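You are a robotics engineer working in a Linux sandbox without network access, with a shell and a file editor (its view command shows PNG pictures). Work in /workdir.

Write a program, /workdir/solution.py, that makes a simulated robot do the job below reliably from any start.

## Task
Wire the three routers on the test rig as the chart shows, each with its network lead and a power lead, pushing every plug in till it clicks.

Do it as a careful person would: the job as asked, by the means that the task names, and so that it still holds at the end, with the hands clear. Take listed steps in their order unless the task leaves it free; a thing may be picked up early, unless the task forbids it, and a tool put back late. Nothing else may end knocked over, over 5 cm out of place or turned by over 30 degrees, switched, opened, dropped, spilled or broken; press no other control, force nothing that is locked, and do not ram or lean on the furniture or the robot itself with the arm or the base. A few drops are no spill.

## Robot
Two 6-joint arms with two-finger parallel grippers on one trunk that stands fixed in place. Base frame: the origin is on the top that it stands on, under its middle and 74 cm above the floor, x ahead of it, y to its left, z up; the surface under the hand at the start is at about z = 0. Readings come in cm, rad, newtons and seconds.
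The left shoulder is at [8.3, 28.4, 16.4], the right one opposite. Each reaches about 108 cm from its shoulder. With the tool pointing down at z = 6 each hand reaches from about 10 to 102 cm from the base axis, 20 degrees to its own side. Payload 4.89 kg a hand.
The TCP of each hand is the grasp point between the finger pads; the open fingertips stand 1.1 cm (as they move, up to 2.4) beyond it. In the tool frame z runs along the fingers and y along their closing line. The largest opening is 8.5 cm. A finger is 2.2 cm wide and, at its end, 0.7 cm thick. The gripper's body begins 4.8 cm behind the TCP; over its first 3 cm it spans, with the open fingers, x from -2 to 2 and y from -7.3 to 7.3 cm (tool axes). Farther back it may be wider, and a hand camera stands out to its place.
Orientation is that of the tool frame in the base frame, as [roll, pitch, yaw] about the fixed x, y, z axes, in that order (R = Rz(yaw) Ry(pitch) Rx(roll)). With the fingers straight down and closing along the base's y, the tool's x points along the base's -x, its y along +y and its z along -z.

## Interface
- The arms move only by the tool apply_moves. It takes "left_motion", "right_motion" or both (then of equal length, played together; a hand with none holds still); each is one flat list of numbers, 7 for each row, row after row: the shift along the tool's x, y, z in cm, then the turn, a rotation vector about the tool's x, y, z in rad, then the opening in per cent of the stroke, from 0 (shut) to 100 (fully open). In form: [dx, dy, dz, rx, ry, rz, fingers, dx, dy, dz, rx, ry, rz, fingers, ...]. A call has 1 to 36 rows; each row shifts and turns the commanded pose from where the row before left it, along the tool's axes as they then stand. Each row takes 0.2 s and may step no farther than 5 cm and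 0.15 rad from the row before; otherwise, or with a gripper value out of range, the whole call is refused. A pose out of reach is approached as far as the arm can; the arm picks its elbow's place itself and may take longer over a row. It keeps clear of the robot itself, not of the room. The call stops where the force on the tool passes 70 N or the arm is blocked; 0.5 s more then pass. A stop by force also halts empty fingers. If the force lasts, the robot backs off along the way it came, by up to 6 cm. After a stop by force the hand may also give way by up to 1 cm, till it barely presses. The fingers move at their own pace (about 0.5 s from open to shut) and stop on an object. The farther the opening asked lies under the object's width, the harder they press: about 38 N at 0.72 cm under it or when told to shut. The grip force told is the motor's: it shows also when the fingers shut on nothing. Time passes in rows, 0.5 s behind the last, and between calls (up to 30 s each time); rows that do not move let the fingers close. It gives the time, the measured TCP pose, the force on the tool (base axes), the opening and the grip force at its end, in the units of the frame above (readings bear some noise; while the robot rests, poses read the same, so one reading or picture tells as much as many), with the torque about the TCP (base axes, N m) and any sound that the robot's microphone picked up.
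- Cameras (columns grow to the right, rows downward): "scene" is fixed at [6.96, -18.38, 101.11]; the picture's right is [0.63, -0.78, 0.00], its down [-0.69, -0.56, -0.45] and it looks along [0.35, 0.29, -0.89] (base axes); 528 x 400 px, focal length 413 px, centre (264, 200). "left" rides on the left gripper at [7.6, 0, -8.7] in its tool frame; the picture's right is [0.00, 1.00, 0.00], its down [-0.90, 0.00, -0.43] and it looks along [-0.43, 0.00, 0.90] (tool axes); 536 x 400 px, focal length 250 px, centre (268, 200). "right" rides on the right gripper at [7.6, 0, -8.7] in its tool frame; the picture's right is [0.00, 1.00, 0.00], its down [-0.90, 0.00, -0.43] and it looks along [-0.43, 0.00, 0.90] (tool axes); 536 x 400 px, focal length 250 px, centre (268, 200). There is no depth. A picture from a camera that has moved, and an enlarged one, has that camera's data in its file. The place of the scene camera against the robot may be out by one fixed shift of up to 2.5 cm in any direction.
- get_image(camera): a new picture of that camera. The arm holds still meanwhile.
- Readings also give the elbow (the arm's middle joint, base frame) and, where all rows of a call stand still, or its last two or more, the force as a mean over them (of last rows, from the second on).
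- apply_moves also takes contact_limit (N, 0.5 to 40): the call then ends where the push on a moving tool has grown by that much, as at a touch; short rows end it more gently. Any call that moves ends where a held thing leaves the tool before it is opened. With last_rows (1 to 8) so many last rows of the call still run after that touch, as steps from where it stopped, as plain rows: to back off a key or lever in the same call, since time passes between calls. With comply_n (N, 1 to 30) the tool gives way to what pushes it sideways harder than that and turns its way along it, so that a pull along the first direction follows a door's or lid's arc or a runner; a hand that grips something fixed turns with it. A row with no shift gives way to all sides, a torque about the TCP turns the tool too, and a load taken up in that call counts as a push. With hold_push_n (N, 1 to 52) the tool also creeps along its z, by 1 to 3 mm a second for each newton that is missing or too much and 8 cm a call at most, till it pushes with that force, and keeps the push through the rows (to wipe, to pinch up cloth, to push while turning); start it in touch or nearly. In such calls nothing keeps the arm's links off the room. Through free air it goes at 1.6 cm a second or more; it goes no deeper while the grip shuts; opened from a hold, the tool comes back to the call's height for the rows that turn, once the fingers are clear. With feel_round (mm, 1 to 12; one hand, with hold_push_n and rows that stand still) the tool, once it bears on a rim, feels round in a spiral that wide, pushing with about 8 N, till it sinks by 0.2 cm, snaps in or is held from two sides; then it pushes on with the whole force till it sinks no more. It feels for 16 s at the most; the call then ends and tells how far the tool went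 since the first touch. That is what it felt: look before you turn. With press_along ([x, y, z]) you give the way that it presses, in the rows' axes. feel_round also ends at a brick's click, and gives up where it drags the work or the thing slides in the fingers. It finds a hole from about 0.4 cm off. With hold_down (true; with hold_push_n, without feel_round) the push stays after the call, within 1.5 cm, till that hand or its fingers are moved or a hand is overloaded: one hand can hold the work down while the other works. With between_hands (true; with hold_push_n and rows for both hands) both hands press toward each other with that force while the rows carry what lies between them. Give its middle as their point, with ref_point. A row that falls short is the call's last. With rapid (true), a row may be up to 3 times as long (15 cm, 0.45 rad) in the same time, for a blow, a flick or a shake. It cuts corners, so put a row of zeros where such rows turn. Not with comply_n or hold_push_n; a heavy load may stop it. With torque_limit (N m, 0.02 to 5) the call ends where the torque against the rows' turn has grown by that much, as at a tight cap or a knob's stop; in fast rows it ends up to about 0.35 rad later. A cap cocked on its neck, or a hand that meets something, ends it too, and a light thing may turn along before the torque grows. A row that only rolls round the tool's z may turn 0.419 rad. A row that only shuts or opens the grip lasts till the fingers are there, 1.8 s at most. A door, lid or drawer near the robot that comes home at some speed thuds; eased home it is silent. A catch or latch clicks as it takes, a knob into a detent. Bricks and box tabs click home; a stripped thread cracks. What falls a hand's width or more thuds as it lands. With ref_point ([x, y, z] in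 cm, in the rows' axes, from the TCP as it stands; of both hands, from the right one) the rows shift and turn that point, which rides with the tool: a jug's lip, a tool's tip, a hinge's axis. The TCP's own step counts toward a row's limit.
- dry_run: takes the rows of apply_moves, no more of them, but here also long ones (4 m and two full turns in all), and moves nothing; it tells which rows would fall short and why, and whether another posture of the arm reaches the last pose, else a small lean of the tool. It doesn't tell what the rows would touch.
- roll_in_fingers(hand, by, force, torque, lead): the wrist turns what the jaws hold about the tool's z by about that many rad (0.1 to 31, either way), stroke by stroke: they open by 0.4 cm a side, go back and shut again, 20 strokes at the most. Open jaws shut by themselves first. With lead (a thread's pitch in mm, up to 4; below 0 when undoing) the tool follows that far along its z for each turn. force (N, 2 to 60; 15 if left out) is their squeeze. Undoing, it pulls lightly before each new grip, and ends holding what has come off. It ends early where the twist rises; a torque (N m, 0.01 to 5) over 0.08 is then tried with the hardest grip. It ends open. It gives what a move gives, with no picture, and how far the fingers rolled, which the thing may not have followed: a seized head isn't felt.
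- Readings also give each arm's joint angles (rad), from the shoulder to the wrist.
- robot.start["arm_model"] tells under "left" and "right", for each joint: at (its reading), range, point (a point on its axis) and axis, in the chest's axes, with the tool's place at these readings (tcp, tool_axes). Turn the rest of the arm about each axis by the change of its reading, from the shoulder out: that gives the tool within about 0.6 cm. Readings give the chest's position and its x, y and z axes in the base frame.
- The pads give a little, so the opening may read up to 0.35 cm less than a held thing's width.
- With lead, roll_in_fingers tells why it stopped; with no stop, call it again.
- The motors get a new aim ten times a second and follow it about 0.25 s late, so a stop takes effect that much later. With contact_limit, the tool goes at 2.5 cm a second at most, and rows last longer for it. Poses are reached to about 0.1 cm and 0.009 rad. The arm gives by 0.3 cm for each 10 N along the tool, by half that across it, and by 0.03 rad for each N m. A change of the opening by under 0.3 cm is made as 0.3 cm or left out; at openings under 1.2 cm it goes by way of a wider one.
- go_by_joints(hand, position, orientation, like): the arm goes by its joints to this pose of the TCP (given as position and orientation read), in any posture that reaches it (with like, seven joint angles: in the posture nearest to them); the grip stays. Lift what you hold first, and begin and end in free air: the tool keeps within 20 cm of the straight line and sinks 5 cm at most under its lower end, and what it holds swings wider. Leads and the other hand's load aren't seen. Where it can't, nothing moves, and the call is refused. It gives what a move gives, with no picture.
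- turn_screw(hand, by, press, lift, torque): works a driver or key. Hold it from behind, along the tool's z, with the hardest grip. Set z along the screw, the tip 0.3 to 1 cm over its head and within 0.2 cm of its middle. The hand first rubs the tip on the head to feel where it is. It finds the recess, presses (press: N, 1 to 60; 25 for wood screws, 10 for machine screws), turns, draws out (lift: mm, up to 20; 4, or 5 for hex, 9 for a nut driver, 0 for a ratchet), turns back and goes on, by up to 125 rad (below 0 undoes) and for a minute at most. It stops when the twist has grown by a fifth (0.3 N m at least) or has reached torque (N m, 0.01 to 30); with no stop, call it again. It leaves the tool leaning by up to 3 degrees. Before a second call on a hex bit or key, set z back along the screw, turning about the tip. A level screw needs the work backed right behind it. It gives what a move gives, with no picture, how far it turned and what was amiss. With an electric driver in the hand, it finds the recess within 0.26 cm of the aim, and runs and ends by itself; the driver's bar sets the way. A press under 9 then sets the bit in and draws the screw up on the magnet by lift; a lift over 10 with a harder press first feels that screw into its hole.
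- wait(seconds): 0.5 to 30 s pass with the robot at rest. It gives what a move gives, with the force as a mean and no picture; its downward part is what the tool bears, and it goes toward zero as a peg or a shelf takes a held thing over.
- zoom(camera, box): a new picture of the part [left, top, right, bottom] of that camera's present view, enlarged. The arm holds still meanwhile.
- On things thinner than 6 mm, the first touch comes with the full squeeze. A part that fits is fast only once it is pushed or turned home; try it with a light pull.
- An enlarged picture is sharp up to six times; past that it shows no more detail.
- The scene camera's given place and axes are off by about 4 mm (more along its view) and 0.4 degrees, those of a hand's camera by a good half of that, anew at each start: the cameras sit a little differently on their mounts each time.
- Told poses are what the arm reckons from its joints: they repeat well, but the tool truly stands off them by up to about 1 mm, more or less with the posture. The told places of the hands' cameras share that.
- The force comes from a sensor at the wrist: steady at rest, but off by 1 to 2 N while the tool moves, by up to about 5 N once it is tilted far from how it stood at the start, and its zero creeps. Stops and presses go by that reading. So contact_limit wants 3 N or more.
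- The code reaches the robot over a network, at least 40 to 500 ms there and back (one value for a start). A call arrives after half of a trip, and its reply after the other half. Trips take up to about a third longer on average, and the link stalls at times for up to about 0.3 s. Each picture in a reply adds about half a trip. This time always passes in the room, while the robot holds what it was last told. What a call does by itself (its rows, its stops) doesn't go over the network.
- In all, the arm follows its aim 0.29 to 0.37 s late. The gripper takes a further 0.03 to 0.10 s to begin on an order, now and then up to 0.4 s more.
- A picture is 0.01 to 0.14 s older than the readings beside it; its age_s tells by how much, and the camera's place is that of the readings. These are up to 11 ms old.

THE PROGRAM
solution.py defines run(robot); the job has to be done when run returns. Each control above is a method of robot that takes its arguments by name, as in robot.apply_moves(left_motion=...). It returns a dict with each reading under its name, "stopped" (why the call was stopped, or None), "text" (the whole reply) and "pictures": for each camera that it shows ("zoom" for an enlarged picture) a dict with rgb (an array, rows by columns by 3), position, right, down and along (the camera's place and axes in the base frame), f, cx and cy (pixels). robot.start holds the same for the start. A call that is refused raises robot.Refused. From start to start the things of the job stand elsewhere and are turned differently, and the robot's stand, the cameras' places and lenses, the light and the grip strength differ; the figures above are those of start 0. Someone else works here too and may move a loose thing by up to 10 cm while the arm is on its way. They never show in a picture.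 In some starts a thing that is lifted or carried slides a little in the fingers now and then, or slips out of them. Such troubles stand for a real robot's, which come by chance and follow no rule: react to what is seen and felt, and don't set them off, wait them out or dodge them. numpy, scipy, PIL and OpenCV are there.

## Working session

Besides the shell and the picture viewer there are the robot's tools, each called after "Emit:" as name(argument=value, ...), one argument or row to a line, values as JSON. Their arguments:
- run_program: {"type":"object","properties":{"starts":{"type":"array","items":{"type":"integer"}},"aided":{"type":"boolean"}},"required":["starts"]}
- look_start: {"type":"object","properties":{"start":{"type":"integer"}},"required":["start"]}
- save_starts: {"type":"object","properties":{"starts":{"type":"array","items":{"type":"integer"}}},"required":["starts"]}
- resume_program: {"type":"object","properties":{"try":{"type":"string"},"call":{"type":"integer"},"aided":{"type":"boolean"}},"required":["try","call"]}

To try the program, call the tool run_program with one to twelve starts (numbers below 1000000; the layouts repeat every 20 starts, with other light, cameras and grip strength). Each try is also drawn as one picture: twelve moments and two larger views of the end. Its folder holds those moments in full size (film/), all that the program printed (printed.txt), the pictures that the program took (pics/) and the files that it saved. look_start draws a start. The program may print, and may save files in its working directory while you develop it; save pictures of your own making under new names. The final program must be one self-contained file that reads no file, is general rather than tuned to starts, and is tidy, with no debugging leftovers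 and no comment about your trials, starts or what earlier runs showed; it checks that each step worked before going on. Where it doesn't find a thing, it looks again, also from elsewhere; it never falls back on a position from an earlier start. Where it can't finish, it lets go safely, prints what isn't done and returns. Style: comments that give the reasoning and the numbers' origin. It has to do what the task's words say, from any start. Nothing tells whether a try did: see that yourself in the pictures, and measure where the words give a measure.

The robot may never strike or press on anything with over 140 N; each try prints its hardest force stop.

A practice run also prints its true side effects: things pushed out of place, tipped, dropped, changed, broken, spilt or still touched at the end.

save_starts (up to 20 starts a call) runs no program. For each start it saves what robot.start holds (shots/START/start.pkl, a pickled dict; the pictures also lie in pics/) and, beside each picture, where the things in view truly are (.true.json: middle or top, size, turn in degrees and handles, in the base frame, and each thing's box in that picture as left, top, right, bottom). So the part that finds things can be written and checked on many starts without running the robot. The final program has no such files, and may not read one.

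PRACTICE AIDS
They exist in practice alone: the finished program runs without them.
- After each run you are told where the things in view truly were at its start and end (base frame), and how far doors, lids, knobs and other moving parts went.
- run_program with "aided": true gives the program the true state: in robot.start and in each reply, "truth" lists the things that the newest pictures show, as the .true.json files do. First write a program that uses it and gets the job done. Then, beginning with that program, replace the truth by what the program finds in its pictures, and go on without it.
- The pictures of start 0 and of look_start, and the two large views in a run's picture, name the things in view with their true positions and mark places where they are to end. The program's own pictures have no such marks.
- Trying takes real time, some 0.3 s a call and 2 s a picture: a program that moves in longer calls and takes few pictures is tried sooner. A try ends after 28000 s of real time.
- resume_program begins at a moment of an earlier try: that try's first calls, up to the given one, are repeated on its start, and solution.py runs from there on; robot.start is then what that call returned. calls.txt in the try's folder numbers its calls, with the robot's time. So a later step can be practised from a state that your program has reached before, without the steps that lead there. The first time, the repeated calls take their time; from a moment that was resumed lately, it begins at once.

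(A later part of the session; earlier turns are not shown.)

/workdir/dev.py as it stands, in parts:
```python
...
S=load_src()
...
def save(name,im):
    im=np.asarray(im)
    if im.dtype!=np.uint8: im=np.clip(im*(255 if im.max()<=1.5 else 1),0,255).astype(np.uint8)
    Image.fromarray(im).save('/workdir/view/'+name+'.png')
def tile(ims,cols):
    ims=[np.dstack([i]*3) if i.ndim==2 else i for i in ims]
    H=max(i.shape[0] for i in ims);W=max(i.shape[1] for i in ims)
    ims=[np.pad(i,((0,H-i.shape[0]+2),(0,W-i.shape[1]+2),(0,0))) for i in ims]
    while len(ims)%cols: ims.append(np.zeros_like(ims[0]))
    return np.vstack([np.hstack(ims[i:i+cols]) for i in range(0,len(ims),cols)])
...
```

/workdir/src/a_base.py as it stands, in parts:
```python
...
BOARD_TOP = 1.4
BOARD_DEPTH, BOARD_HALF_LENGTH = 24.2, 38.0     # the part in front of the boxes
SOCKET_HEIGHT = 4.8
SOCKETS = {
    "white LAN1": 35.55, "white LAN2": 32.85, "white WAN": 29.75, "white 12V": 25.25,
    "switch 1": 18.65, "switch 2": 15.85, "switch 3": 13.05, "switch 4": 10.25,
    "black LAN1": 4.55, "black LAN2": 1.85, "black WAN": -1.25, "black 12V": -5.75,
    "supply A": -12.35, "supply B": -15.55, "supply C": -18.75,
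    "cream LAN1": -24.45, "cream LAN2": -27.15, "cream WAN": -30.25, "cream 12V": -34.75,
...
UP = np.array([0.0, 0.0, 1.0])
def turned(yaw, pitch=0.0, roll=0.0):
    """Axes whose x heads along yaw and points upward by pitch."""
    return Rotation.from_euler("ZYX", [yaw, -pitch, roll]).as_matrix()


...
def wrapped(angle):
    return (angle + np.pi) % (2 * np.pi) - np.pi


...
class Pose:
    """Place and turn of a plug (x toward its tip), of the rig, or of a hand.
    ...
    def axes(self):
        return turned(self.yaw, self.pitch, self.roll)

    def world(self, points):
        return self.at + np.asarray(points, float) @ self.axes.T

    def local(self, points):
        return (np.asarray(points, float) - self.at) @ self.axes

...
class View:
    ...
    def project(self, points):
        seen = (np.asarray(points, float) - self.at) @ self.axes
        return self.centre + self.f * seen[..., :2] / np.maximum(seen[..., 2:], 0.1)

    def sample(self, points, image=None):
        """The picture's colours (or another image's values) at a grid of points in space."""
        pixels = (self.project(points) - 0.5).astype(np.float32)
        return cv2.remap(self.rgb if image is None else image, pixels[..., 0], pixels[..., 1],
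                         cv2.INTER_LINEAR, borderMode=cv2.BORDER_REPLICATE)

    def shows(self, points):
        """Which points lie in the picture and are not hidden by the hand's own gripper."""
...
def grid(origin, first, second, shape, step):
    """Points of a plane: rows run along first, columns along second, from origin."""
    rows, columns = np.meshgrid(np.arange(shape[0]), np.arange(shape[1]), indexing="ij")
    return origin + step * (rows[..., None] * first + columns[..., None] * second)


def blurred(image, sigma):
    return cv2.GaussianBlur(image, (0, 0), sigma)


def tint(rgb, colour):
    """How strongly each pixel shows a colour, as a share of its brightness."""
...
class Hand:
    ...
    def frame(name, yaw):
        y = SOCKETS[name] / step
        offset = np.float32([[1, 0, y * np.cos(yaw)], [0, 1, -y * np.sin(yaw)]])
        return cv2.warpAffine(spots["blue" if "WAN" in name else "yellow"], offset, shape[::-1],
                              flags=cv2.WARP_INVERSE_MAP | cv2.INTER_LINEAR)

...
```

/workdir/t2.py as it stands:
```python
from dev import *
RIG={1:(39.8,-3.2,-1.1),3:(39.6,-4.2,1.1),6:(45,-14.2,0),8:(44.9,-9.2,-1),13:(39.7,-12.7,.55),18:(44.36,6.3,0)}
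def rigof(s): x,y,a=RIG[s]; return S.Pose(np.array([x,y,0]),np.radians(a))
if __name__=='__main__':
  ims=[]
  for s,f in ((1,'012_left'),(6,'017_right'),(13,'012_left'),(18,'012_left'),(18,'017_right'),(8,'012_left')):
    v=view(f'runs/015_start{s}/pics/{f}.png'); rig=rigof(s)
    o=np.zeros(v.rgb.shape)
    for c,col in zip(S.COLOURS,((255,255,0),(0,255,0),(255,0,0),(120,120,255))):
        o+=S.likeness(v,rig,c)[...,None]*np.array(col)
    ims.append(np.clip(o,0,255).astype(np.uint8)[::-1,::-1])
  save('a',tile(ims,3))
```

View /workdir/view/a.png

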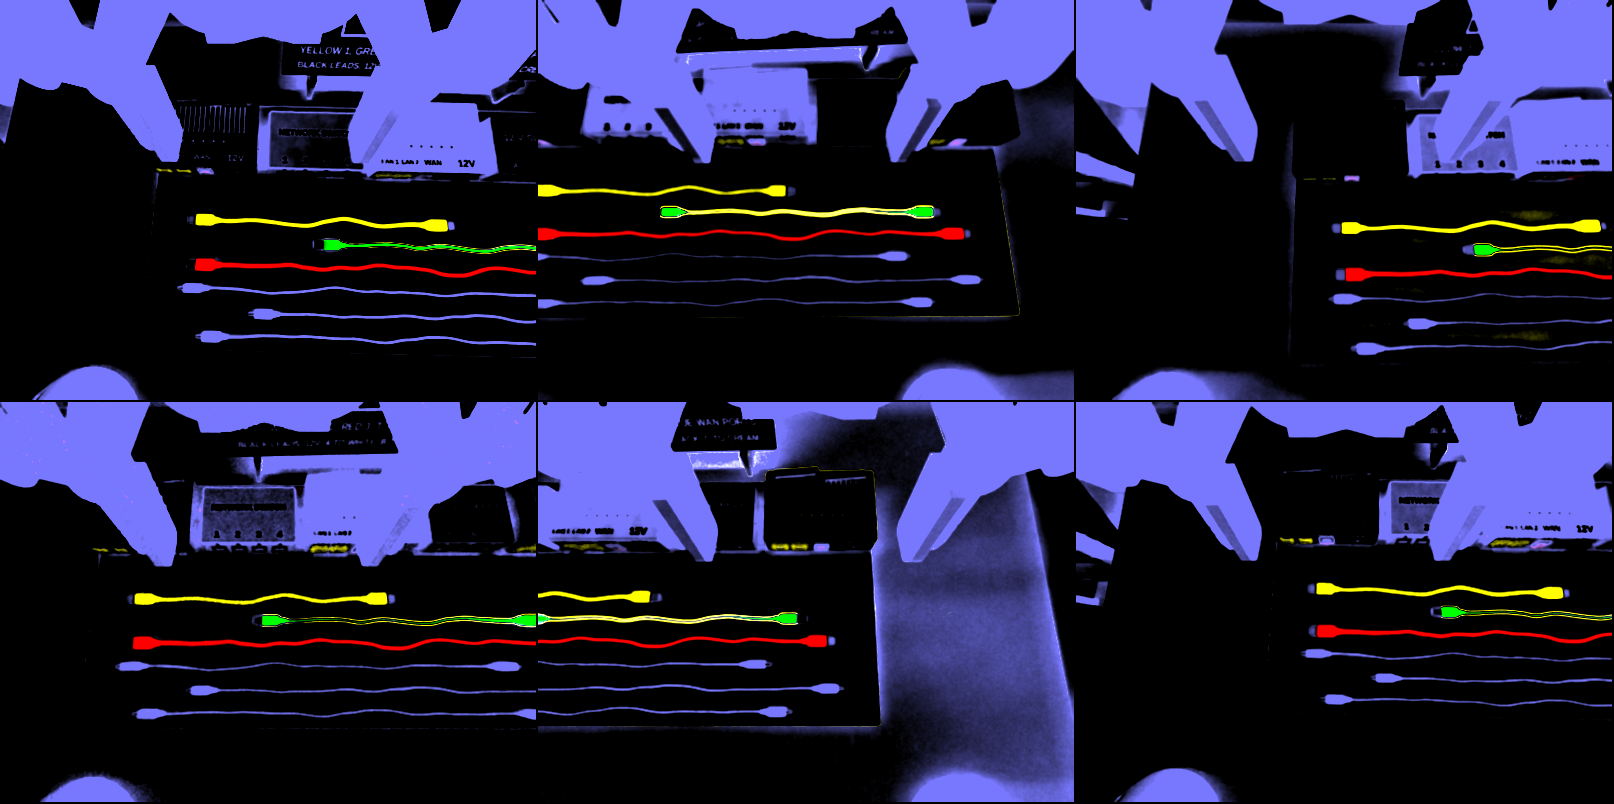

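```bash
cd /workdir; cat > src/b_leads.py <<'E'


# ---------------------------------------------------------------- finding plugs and cords
COLOURS = ("yellow", "green", "red", "black")
PLUG_HEIGHT, BODY_HALF_LENGTH, RELIEF_END, CORD_RADIUS = 1.2, 1.25, 2.35, 0.22
LYING_HEIGHT = BOARD_TOP + PLUG_HEIGHT / 2


def ring(x, half_width, half_height):
    around = np.arange(12) * np.pi / 6
    return np.column_stack([np.full(12, x), half_width * np.cos(around),
                            half_height * np.sin(around)])


def corners(xs, half_width, half_height):
    return np.array(list(itertools.product(xs, (-half_width, half_width),
                                           (-half_height, half_height))))


class Kind:
    """A plug's measures and the points that span its three parts, about its body's middle."""

    def __init__(self, width, tip, nose):
        self.width, self.tip, self.nose = width, tip, nose
        edge = 0.2      # radius of the body's edges
        ball = np.array([d for d in itertools.product((-1, 0, 1), repeat=3) if any(d)], float)
        ball *= edge / np.linalg.norm(ball, axis=1, keepdims=True)
        core = corners((edge - BODY_HALF_LENGTH, BODY_HALF_LENGTH - edge), width / 2 - edge,
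                       PLUG_HEIGHT / 2 - edge)
        self.body = (core[:, None] + ball).reshape(-1, 3)
        self.relief = np.vstack([ring(-BODY_HALF_LENGTH, 0.46, 0.46), ring(-RELIEF_END, 0.33, 0.33)])


NETWORK = Kind(1.5, 2.55, np.vstack([corners((1.25, 2.35), 0.585, 0.4),
                                     corners((2.55,), 0.585, 0.2)]))
POWER = Kind(1.2, 2.2, np.vstack([ring(1.25, 0.275, 0.275), ring(1.95, 0.275, 0.275),
                                  ring(2.12, 0.2, 0.2), ring(2.2, 0.08, 0.08)]))


def kind_of(colour):
    return POWER if colour == "black" else NETWORK


def likeness(view, rig, dimmest=0.35):
    """For each lead's colour and for metal: how much each pixel looks like it, 0 to 1.

    All is judged against the bare board and the pixel's surroundings, as light and colour
    cast vary. Surroundings count as at least dimmest times as vivid as the board.
    """
    rgb = blurred(view.rgb, 0.7)
    spots = grid(rig.world([-BOARD_DEPTH, -BOARD_HALF_LENGTH, BOARD_TOP]), *rig.axes.T[:2],
                 (96, 304), 0.25)
    bare = view.sample(spots, rgb)[view.shows(spots)]
    wood = np.median(bare if len(bare) > 20 else rgb.reshape(-1, 3), axis=0)
    per_cm = view.f / (view.at[2] - BOARD_TOP)
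    wide = np.ones((2 * int(1.7 * per_cm) + 1,) * 2, np.uint8)      # wider than any plug

    def vividness(c):
        return 3 * c.max(axis=-1) - 2 * c.min(axis=-1)

    def saturation(c):
        return 1 - c.min(axis=-1) / (c.max(axis=-1) + 1)

    margins = {"metal": (0.55 - saturation(rgb) / saturation(wood)) / 0.3}
    # Black plastic is dim and, even where it glints, grey; wood in shadow keeps its colour.
    around = cv2.morphologyEx(blurred(vividness(rgb), 1.5), cv2.MORPH_CLOSE, wide)
    around = np.clip(around / vividness(wood), dimmest, 1.1) * vividness(wood)
    margins["black"] = (0.6 - vividness(rgb) / around) / 0.3
    for colour, gap in (("yellow", 0.12), ("green", 0.3), ("red", 0.22)):
        shown = tint(rgb, colour)       # gap: half of what a plug in glare has over wood
        around = np.maximum(cv2.morphologyEx(blurred(shown, 1.5), cv2.MORPH_OPEN, wide),
                            tint(wood, colour))
        gap = np.maximum(gap - 0.45 * (around - tint(wood, colour)), 0.11)  # the table is greenish
        margins[colour] = (shown - around - gap) / gap
    maps = {name: np.clip(0.5 + m, 0, 1).astype(np.float32) for name, m in margins.items()}
    # Green blurred into wood passes for yellow, and any lead in deep shade for black.
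    maps["yellow"] *= 1 - cv2.dilate(maps["green"], np.ones((5, 5), np.uint8))
    maps["black"] *= 1 - np.max([maps[c] for c in COLOURS[:3]], axis=0) * (saturation(rgb) > 0.45)
    return maps


def outline(view, pose, points):
    return cv2.convexHull(np.round(16 * (view.project(pose.world(points)) - 0.5)).astype(np.int32))


def paint(image, hull, value):
    cv2.fillConvexPoly(image, hull, value, shift=4)


def seated_pose(rig, name):
    return rig * Pose(np.array([-BODY_HALF_LENGTH, SOCKETS[name], SOCKET_HEIGHT]))


class Chart:
    """The board and the table round it from above, as one map for each colour of lead."""
    STEP, SHAPE, CORNER = 0.15, (253, 774), np.array([-38.0, -58.0, LYING_HEIGHT - 0.1])

    def __init__(self, views, rig, seated):
        self.rig = rig
        points = grid(rig.world(self.CORNER), *rig.axes.T[:2], self.SHAPE, self.STEP)
        sums = {colour: np.zeros(self.SHAPE) for colour in COLOURS}
        weights = np.full(self.SHAPE, 1e-9)
        for view in views:
            loose = np.ones(view.rgb.shape[:2], np.float32)
            for name in seated:
                paint(loose, outline(view, seated_pose(rig, name), corners((-1.6, 1.6), 1, 0.9)), 0)
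            weight = view.shows(points) * (40 / np.linalg.norm(points - view.at, axis=-1)) ** 12
            maps = likeness(view, rig)
            for colour in COLOURS:
                sums[colour] += weight * view.sample(points, maps[colour] * loose)
            weights += weight
        before_boxes = rig.local(points)[..., 0] < -0.5
        self.maps = {c: (sums[c] / weights * before_boxes).astype(np.float32) for c in COLOURS}

    def read(self, image, points):
        """A map's values at points given in the base frame."""
        cells = ((self.rig.local(points) - self.CORNER) / self.STEP).astype(np.float32)
        flat = cells.reshape(-1, cells.shape[-2], 3)
        return cv2.remap(image, flat[..., 1], flat[..., 0], cv2.INTER_LINEAR).reshape(cells.shape[:-1])

    def clutter(self, points):
        return self.read(np.max(list(self.maps.values()), axis=0), points)

    def plugs(self, colour):
        """(score, pose) of what looks like a loose plug of this colour, the best first."""
        image, half = self.maps[colour], kind_of(colour).width / 2

        def patch(xs, ys):
            return np.array([(x, y, 0) for x in xs for y in ys], float)

        along, both = np.linspace(-1, 1, 5), np.array([-1, 1])
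        nose_end = 2.6 if colour == "black" else 1.8    # a barrel may look black itself
        parts = [(1.0, patch(along, np.linspace(0.2 - half, half - 0.2, 4))),       # body
                 (0.4, patch((-1.5, -1.9, -2.3, -2.8, -3.3), (0,))),                # relief, cord
                 (-0.5, patch(along, both * (half + 0.45))),                        # beside it
                 (-0.2, patch((1.8, 2.2, -2.1, -2.6), both * (half + 0.05))),       # shoulders
                 (-0.4, patch(nose_end + np.array([0, 0.4, 0.8]), (-0.15, 0.15)))]  # no cord ahead
        thick = blurred(image, 0.45 / self.STEP)
        peaks = ((thick > 0.5) & (thick == cv2.dilate(thick, np.ones((5, 5), np.uint8)))
                 & (blurred(image, 1.6 / self.STEP) < 0.6))
        yaws = np.arange(72) * np.pi / 36
        turns = np.array([turned(yaw) for yaw in yaws])
        offsets = patch(np.arange(-0.9, 1, 0.15), np.arange(-0.9, 1, 0.15))
        found = []
        for cell in np.argwhere(peaks):
            middles = self.rig.world(self.CORNER + self.STEP * np.r_[cell, 0]) + offsets
            means = [self.read(image, middles[:, None, None] + points @ turns.transpose(0, 2, 1)
                               ).mean(axis=-1) for _, points in parts]
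            score = sum(w * m for (w, _), m in zip(parts, means)) - 2 * np.maximum(0.75 - means[0], 0)
            i, j = np.unravel_index(score.argmax(), score.shape)
            found.append((float(score[i, j]), Pose(middles[i] + 0.1 * UP, wrapped(yaws[j]))))
        kept = []
        for score, pose in sorted(found, key=lambda item: -item[0]):
            if score > 0.55 and all(np.linalg.norm(pose.at - p.at) > 1.1 and
                                    np.linalg.norm(p.local(pose.at) / [2.4, 0.9, 9]) > 1
                                    for _, p in kept):
                kept.append((score, pose))
        return kept

    def trace(self, colour, plug, length):
        """The cord behind a plug: points 0.7 cm apart, and how plainly each one shows.

        Many paths are grown at once and the best kept; a cord cannot bend sharply, which
        carries a path straight over a crossing.
        """
        step, bends = 0.7, np.linspace(-0.3, 0.3, 9)
        image = blurred(self.maps[colour], 0.12 / self.STEP)
        paths = plug.world([[[-RELIEF_END, y, 0]] for y in (-0.2, 0, 0.2)])
        yaws, scores = np.full(3, plug.yaw + np.pi), np.zeros(3)
        for _ in range(int(length / step)):
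            yaw = yaws[:, None] + bends
            way = step * np.stack([np.cos(yaw), np.sin(yaw), 0 * yaw], axis=-1)
            ends = paths[:, -1:] + way
            score = (scores[:, None] - 4 * bends ** 2
                     + np.sqrt((self.read(image, ends) + self.read(image, ends - way / 2)) / 2))
            order = np.argsort(-score, axis=None)
            state = np.column_stack([ends[..., :2].reshape(-1, 2) / 0.25, yaw.ravel() / 0.12])
            order = order[np.sort(np.unique(np.round(state[order]), axis=0, return_index=True)[1])]
            parent, bend = np.unravel_index(order[:200], score.shape)
            paths = np.concatenate([paths[parent], ends[parent, bend][:, None]], axis=1)
            yaws, scores = yaw[parent, bend], score[parent, bend]
        return paths[0], self.read(image, paths[:1])[0]


class Silhouette:
    """How well a plug in some pose would cover the pixels of its colour in one picture."""

    def __init__(self, view, rig, colour, near, dimmest=0.35):
        self.view, self.kind = view, kind_of(colour)
        maps = likeness(view, rig, dimmest)
        distance = (near.at - view.at) @ view.axes[:, 2]
        pixel_area = (distance / view.f) ** 2
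        rows, columns = np.indices(view.rgb.shape[:2])
        rays = np.dstack([(columns + 0.5 - view.centre[0]) / view.f,
                          (rows + 0.5 - view.centre[1]) / view.f, np.ones(rows.shape)])
        worth = pixel_area * view.shows(view.at + distance * rays @ view.axes.T)
        self.plastic = ((2 * maps[colour] - 1) * worth).astype(np.float32)
        self.metal = (0.6 * (2 * maps["metal"] - 1) * worth).astype(np.float32)
        self.worth = worth.astype(np.float32)

    def masks(self, pose):
        plastic, metal = np.zeros((2, *self.plastic.shape), np.uint8)
        paint(metal, outline(self.view, pose, self.kind.nose), 1)
        for part in (self.kind.body, self.kind.relief):
            hull = outline(self.view, pose, part)
            paint(plastic, hull, 1)
            paint(metal, hull, 0)
        return plastic, metal

    def score(self, pose):
        """Square cm that fit, less those that do not."""
        return sum(cv2.mean(image, mask)[0] * cv2.countNonZero(mask)
                   for image, mask in zip((self.plastic, self.metal), self.masks(pose)))

    def share(self, pose):
        """The share of the plastic in view that has the right colour."""
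        plastic = self.masks(pose)[0]
        whole = cv2.mean(self.worth, plastic)[0]
        return 0.5 + 0.5 * cv2.mean(self.plastic, plastic)[0] / whole if whole else 0.0


def climb(score, start, steps, halvings=4):
    """The nearest maximum of score, by trying each step both ways and halving them."""
    best, top = np.array(start, float), score(start)
    for scale in 0.5 ** np.arange(halvings + 1):
        moved = True
        while moved:
            moved = False
            for step in (*steps, *(-np.array(steps))):
                tried = best + scale * np.array(step)
                value = score(tried)
                if value > top + 1e-4:
                    best, top, moved = tried, value, True
    return best, top


def lying_pose(silhouettes, guess):
    """A loose plug's pose. From two sides its height and slope show too; it mostly lies flat."""
    sight = guess.local(silhouettes[0].view.at)
    steps = [[0.4, 0, 0, 0, 0], [0, 0.3, 0, 0, 0], [0, 0, 0, 0.15, 0]]
    if len(silhouettes) > 1:
        steps += [[*(0.4 * sight / sight[2]), 0, 0], [0, 0, 0.3, 0, 0], [0, 0, 0, 0, 0.12]]

    def pose(x):
        return Pose(guess.world(x[:3]), guess.yaw + x[3], guess.pitch + x[4])

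    def score(x):
        plug = pose(x)
        return (sum(s.score(plug) for s in silhouettes)
                - 0.15 * abs(plug.at[2] - LYING_HEIGHT) - 0.4 * abs(plug.pitch))

    best, top = climb(score, np.zeros(5), steps)
    return pose(best), top


def held_pose(silhouette, expected, tip_ahead=None):
    """A held plug's pose in the hand's frame.

    The pads keep it in line sideways. The picture tells little along the line of sight, so
    there the plug is taken to have slid lengthwise, unless a touch has told how far ahead its
    tip is.
    """
    hand = silhouette.view.hand_pose
    sight = expected.local(hand.local(silhouette.view.at))
    tip = [silhouette.kind.tip, 0, 0]

    def pose(x):
        return Pose(expected.world(x[:3]), 0.0, expected.pitch + x[3])

    def score(x):
        doubt = 0.05 * abs(x[0]) + 0.25 * abs(x[2]) + 0.4 * abs(x[3])
        if tip_ahead is not None:
            doubt += 2 * abs(expected.local(pose(x).world(tip))[0] - tip_ahead)
        return silhouette.score(hand * pose(x)) - doubt

    steps = [[0.3, 0, 0, 0], [0, 0.15, 0, 0], [0, 0, 0.25, 0], [0, 0, 0, 0.15],
             [*(0.3 * sight / sight[2]), 0], [0, 0, -0.15 * tip[0], 0.15]]
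    tries = [climb(score, [x, 0, 0, pitch], steps) for x, pitch in
             ((0, 0), (-0.8, 0), (0, 0.35), (0, -0.35))]
    return pose(max(tries, key=lambda item: item[1])[0])
E
cat > t3.py <<'E'
from t2 import *
import time
ims=[]
for s in RIG:
    rig=rigof(s); vs=[view(f'runs/015_start{s}/pics/{f}.png') for f in('012_left','017_right')]
    t=time.time(); ch=S.Chart(vs,rig,[]); t1=time.time()
    o=np.zeros(ch.SHAPE+(3,))
    for c,col in zip(S.COLOURS,((255,255,0),(0,255,0),(255,0,0),(120,120,255))): o+=ch.maps[c][...,None]*np.array(col)
    o=np.clip(o,0,255).astype(np.uint8)
    px=lambda p: tuple(int(round(v)) for v in ((rig.local(p)-ch.CORNER)/ch.STEP)[[1,0]])
    out=[]
    for c in S.COLOURS:
        for sc,p in ch.plugs(c):
            out.append(f'{c[0]}{sc:.2f}({rig.local(p.at)[0]:.1f},{rig.local(p.at)[1]:.1f},{np.degrees(p.yaw):.0f})')
            cv2.line(o,px(p.at),px(p.world([4,0,0])),(255,255,255),1)
            if c=='black' and p.yaw>0:
                pts,val=ch.trace(c,p,48)
                for q in pts: cv2.circle(o,px(q),1,(255,0,255),-1)
    print(s,round(t1-t,2),round(time.time()-t1,2),' '.join(out))
    ims.append(o[::-1,::-1])
save('a',tile(ims,2))
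E
python t3.py
```

```text
1 0.32 0.68 y1.40(-6.4,30.0,90) y1.38(-6.6,-3.8,-90) g1.38(-9.9,-25.6,-90) g1.32(-9.7,11.6,90) r1.40(-12.7,29.6,90) r1.40(-13.1,-29.6,-90) b1.40(-19.1,21.2,90) b1.39(-22.0,28.2,90) b1.39(-15.8,31.2,90) b1.38(-22.4,-24.2,-90) b1.38(-19.5,-31.3,-95) b1.37(-16.3,-21.1,-90) b1.11(-28.4,38.9,-130) b0.97(-25.7,-36.4,-65) b0.90(-25.6,-38.5,-85) b0.80(-29.0,41.4,-110)
3 0.3 0.65 y1.40(-6.4,31.1,90) y1.25(-6.9,-2.8,-95) g1.36(-10.3,-24.5,-90) g1.30(-9.6,12.3,90) r1.40(-13.6,-28.5,-90) r1.40(-12.8,30.8,90) b1.39(-19.8,-29.8,-90) b1.39(-19.2,22.1,90) b1.39(-22.9,-23.0,-90) b1.38(-22.4,29.3,90) b1.37(-16.7,-20.0,-90) b1.37(-16.0,32.1,90) b1.06(-26.7,-35.5,-80) b1.06(-26.8,41.6,-125) b0.86(-28.9,-38.5,90)
6 0.28 0.59 y1.40(-6.8,29.9,90) y1.35(-6.7,-3.7,-90) g1.39(-10.0,-25.4,-90) g1.22(-10.0,11.8,90) r1.40(-13.1,-29.4,-90) r1.40(-13.1,29.4,90) b1.39(-22.7,28.0,90) b1.38(-16.4,30.9,90) b1.36(-16.2,-20.9,-90) b1.34(-22.4,-23.9,-90) b1.31(-19.7,21.0,90) b1.29(-19.4,-31.0,-90) b1.16(-33.2,50.6,-125) b0.66(-31.5,-27.6,-95)
8 0.31 0.82 y1.39(-6.6,-4.3,-90) y1.38(-6.4,29.9,85) g1.37(-10.1,-25.9,-90) g1.33(-9.8,11.4,90) r1.40(-13.2,-29.8,-90) r1.39(-12.8,29.5,85) b1.36(-22.4,-24.1,-90) b1.36(-19.7,-31.1,-95) b1.34(-16.3,-21.1,-90) b1.34(-16.1,31.1,90) b1.33(-22.3,28.1,90) b1.32(-19.3,21.2,90) b1.00(-33.8,44.5,-135) b0.89(-31.6,-29.0,110) b0.84(-34.4,47.1,105) b0.84(-32.4,-34.2,-110)
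13 0.3 0.6 y1.37(-6.4,-4.1,-90) y1.27(-6.6,29.8,90) g1.39(-9.5,-26.2,-90) g1.19(-9.6,11.4,90) r1.40(-12.8,-30.1,-90) r1.39(-13.1,29.3,90) b1.39(-22.2,-24.4,-90) b1.38(-22.5,27.9,90) b1.38(-16.0,-21.5,-90) b1.38(-19.3,-31.7,-90) b1.34(-16.2,30.9,90) b1.30(-19.5,20.9,90) b1.21(-27.4,49.9,-125) b1.03(-26.2,-28.7,-90)
18 0.29 0.62 y1.40(-6.8,30.3,90) y1.33(-6.8,-4.2,-90) g1.36(-10.1,11.6,90) g1.31(-10.0,-25.9,-90) r1.40(-13.1,-29.9,-90) r1.40(-13.2,29.9,90) b1.37(-22.9,28.2,90) b1.36(-22.7,-24.4,-90) b1.36(-16.4,-21.4,-90) b1.36(-19.6,-31.4,-90) b1.35(-16.6,31.6,90) b1.34(-19.9,21.3,90) b1.17(-32.4,31.1,-120) b0.95(-31.1,-48.2,80)
```

View /workdir/view/a.png

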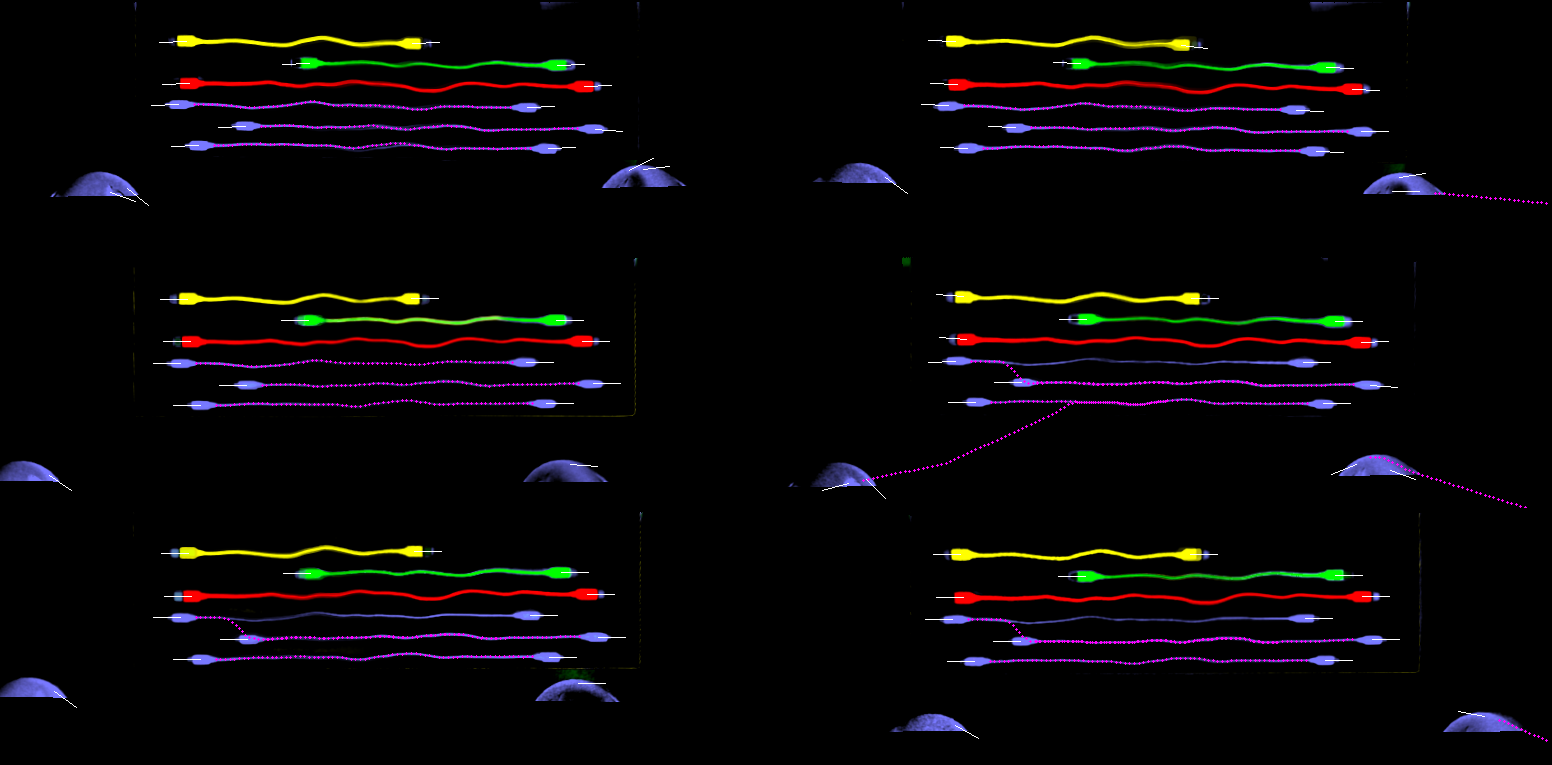

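```bash
cd /workdir; python - <<'E'
s=open('src/b_leads.py').read()
s=s.replace('class Chart:','class Plan:')
s=s.replace('''    def __init__(self, views, rig, seated):
        self.rig = rig
''','''    def __init__(self, views, rig, fixtures):
        """fixtures: sets of points whose hulls are to be left out, as they are no loose leads."""
        self.rig = rig
''')
s=s.replace('''            for name in seated:
                paint(loose, outline(view, seated_pose(rig, name), corners((-1.6, 1.6), 1, 0.9)), 0)
''','''            for fixture in fixtures:
                paint(loose, outline(view, fixture), 0)
''')
s=s.replace('''def outline(view, pose, points):
    return cv2.convexHull(np.round(16 * (view.project(pose.world(points)) - 0.5)).astype(np.int32))
''','''def outline(view, points):
    return cv2.convexHull(np.round(16 * (view.project(points) - 0.5)).astype(np.int32))
''')
s=s.replace("outline(self.view, pose, self.kind.nose)","outline(self.view, pose.world(self.kind.nose))").replace("outline(self.view, pose, part)","outline(self.view, pose.world(part))")
s=s.replace('''        image = blurred(self.maps[colour], 0.12 / self.STEP)
''','''        # Only what is thin counts, and a faint cord as much as a plain one.
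        image = cv2.morphologyEx(blurred(self.maps[colour], 0.1 / self.STEP), cv2.MORPH_TOPHAT,
                                 cv2.getStructuringElement(cv2.MORPH_ELLIPSE, (9, 9)))
        image = 0.75 * np.minimum(image / 0.15, 1) + 0.25 * image
''')
s=s.replace('''            score = (scores[:, None] - 4 * bends ** 2
                     + np.sqrt((self.read(image, ends) + self.read(image, ends - way / 2)) / 2))
''','''            shown = (self.read(image, ends) + self.read(image, ends - way / 2)) / 2
            score = scores[:, None] + shown - 2 * np.maximum(0.5 - shown, 0) - 4 * bends ** 2
''')
s=s.replace('''    margins["black"] = (0.6 - vividness(rgb) / around) / 0.3''','''    margins["black"] = (0.62 - vividness(rgb) / around) / 0.4''')
open('src/b_leads.py','w').write(s)
s=open('t3.py').read().replace("S.Chart(vs,rig,[])","S.Plan(vs,rig,[S.Pose(np.array([6,y,0.]),0,np.pi/2).world(np.vstack([S.ring(0,10.5,10.5),S.ring(15,10.5,10.5)])) for y in(42,-42)])")
open('t3.py','w').write(s)
E
python t3.py
```

```text
1 0.33 0.65 y1.40(-6.4,30.0,90) y1.38(-6.6,-3.8,-90) g1.38(-9.9,-25.6,-90) g1.32(-9.7,11.6,90) r1.40(-12.7,29.6,90) r1.40(-13.1,-29.6,-90) b1.39(-19.1,21.2,90) b1.39(-15.8,31.1,90) b1.39(-22.0,28.2,90) b1.37(-22.4,-24.2,-90) b1.37(-19.5,-31.3,-95) b1.36(-16.3,-21.1,-90)
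3 0.33 0.56 y1.40(-6.4,31.1,90) y1.25(-6.9,-2.8,-95) g1.36(-10.3,-24.5,-90) g1.30(-9.6,12.3,90) r1.40(-13.6,-28.5,-90) r1.40(-12.8,30.8,90) b1.39(-19.9,-30.0,-90) b1.38(-19.2,22.1,90) b1.38(-22.9,-23.0,-90) b1.38(-22.3,29.1,90) b1.36(-16.0,32.1,90) b1.36(-16.6,-20.0,-90)
6 0.29 0.5 y1.40(-6.8,29.9,90) y1.35(-6.7,-3.7,-90) g1.39(-10.0,-25.4,-90) g1.22(-10.0,11.8,90) r1.40(-13.1,-29.4,-90) r1.40(-13.1,29.4,90) b1.39(-22.7,28.0,90) b1.37(-16.4,30.9,90) b1.34(-22.4,-23.9,-90) b1.32(-16.2,-20.9,-90) b1.31(-19.6,21.0,90) b1.30(-19.4,-31.0,-90)
8 0.29 0.56 y1.39(-6.6,-4.3,-90) y1.38(-6.4,29.9,85) g1.37(-10.1,-25.9,-90) g1.33(-9.8,11.4,90) r1.40(-13.2,-29.8,-90) r1.39(-12.8,29.5,85) b1.36(-22.4,-24.1,-90) b1.35(-19.7,-31.1,-95) b1.33(-22.3,28.1,90) b1.33(-16.1,31.1,90) b1.32(-19.2,21.0,90) b1.30(-16.2,-21.3,-90)
13 0.3 0.51 y1.37(-6.4,-4.1,-90) y1.27(-6.6,29.8,90) g1.39(-9.5,-26.2,-90) g1.19(-9.6,11.4,90) r1.40(-12.8,-30.1,-90) r1.39(-13.1,29.3,90) b1.38(-22.6,27.8,90) b1.38(-19.1,-31.5,-90) b1.38(-22.2,-24.6,-90) b1.34(-16.0,-21.5,-90) b1.33(-16.2,30.9,90) b1.30(-19.5,20.9,90)
18 0.34 0.63 y1.40(-6.8,30.3,90) y1.33(-6.8,-4.2,-90) g1.36(-10.1,11.6,90) g1.31(-10.0,-25.9,-90) r1.40(-13.1,-29.9,-90) r1.40(-13.2,29.9,90) b1.36(-22.9,28.2,90) b1.36(-22.7,-24.4,-90) b1.35(-19.6,-31.6,-90) b1.35(-16.4,-21.4,-90) b1.34(-19.9,21.2,90) b1.34(-16.6,31.6,90)
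```

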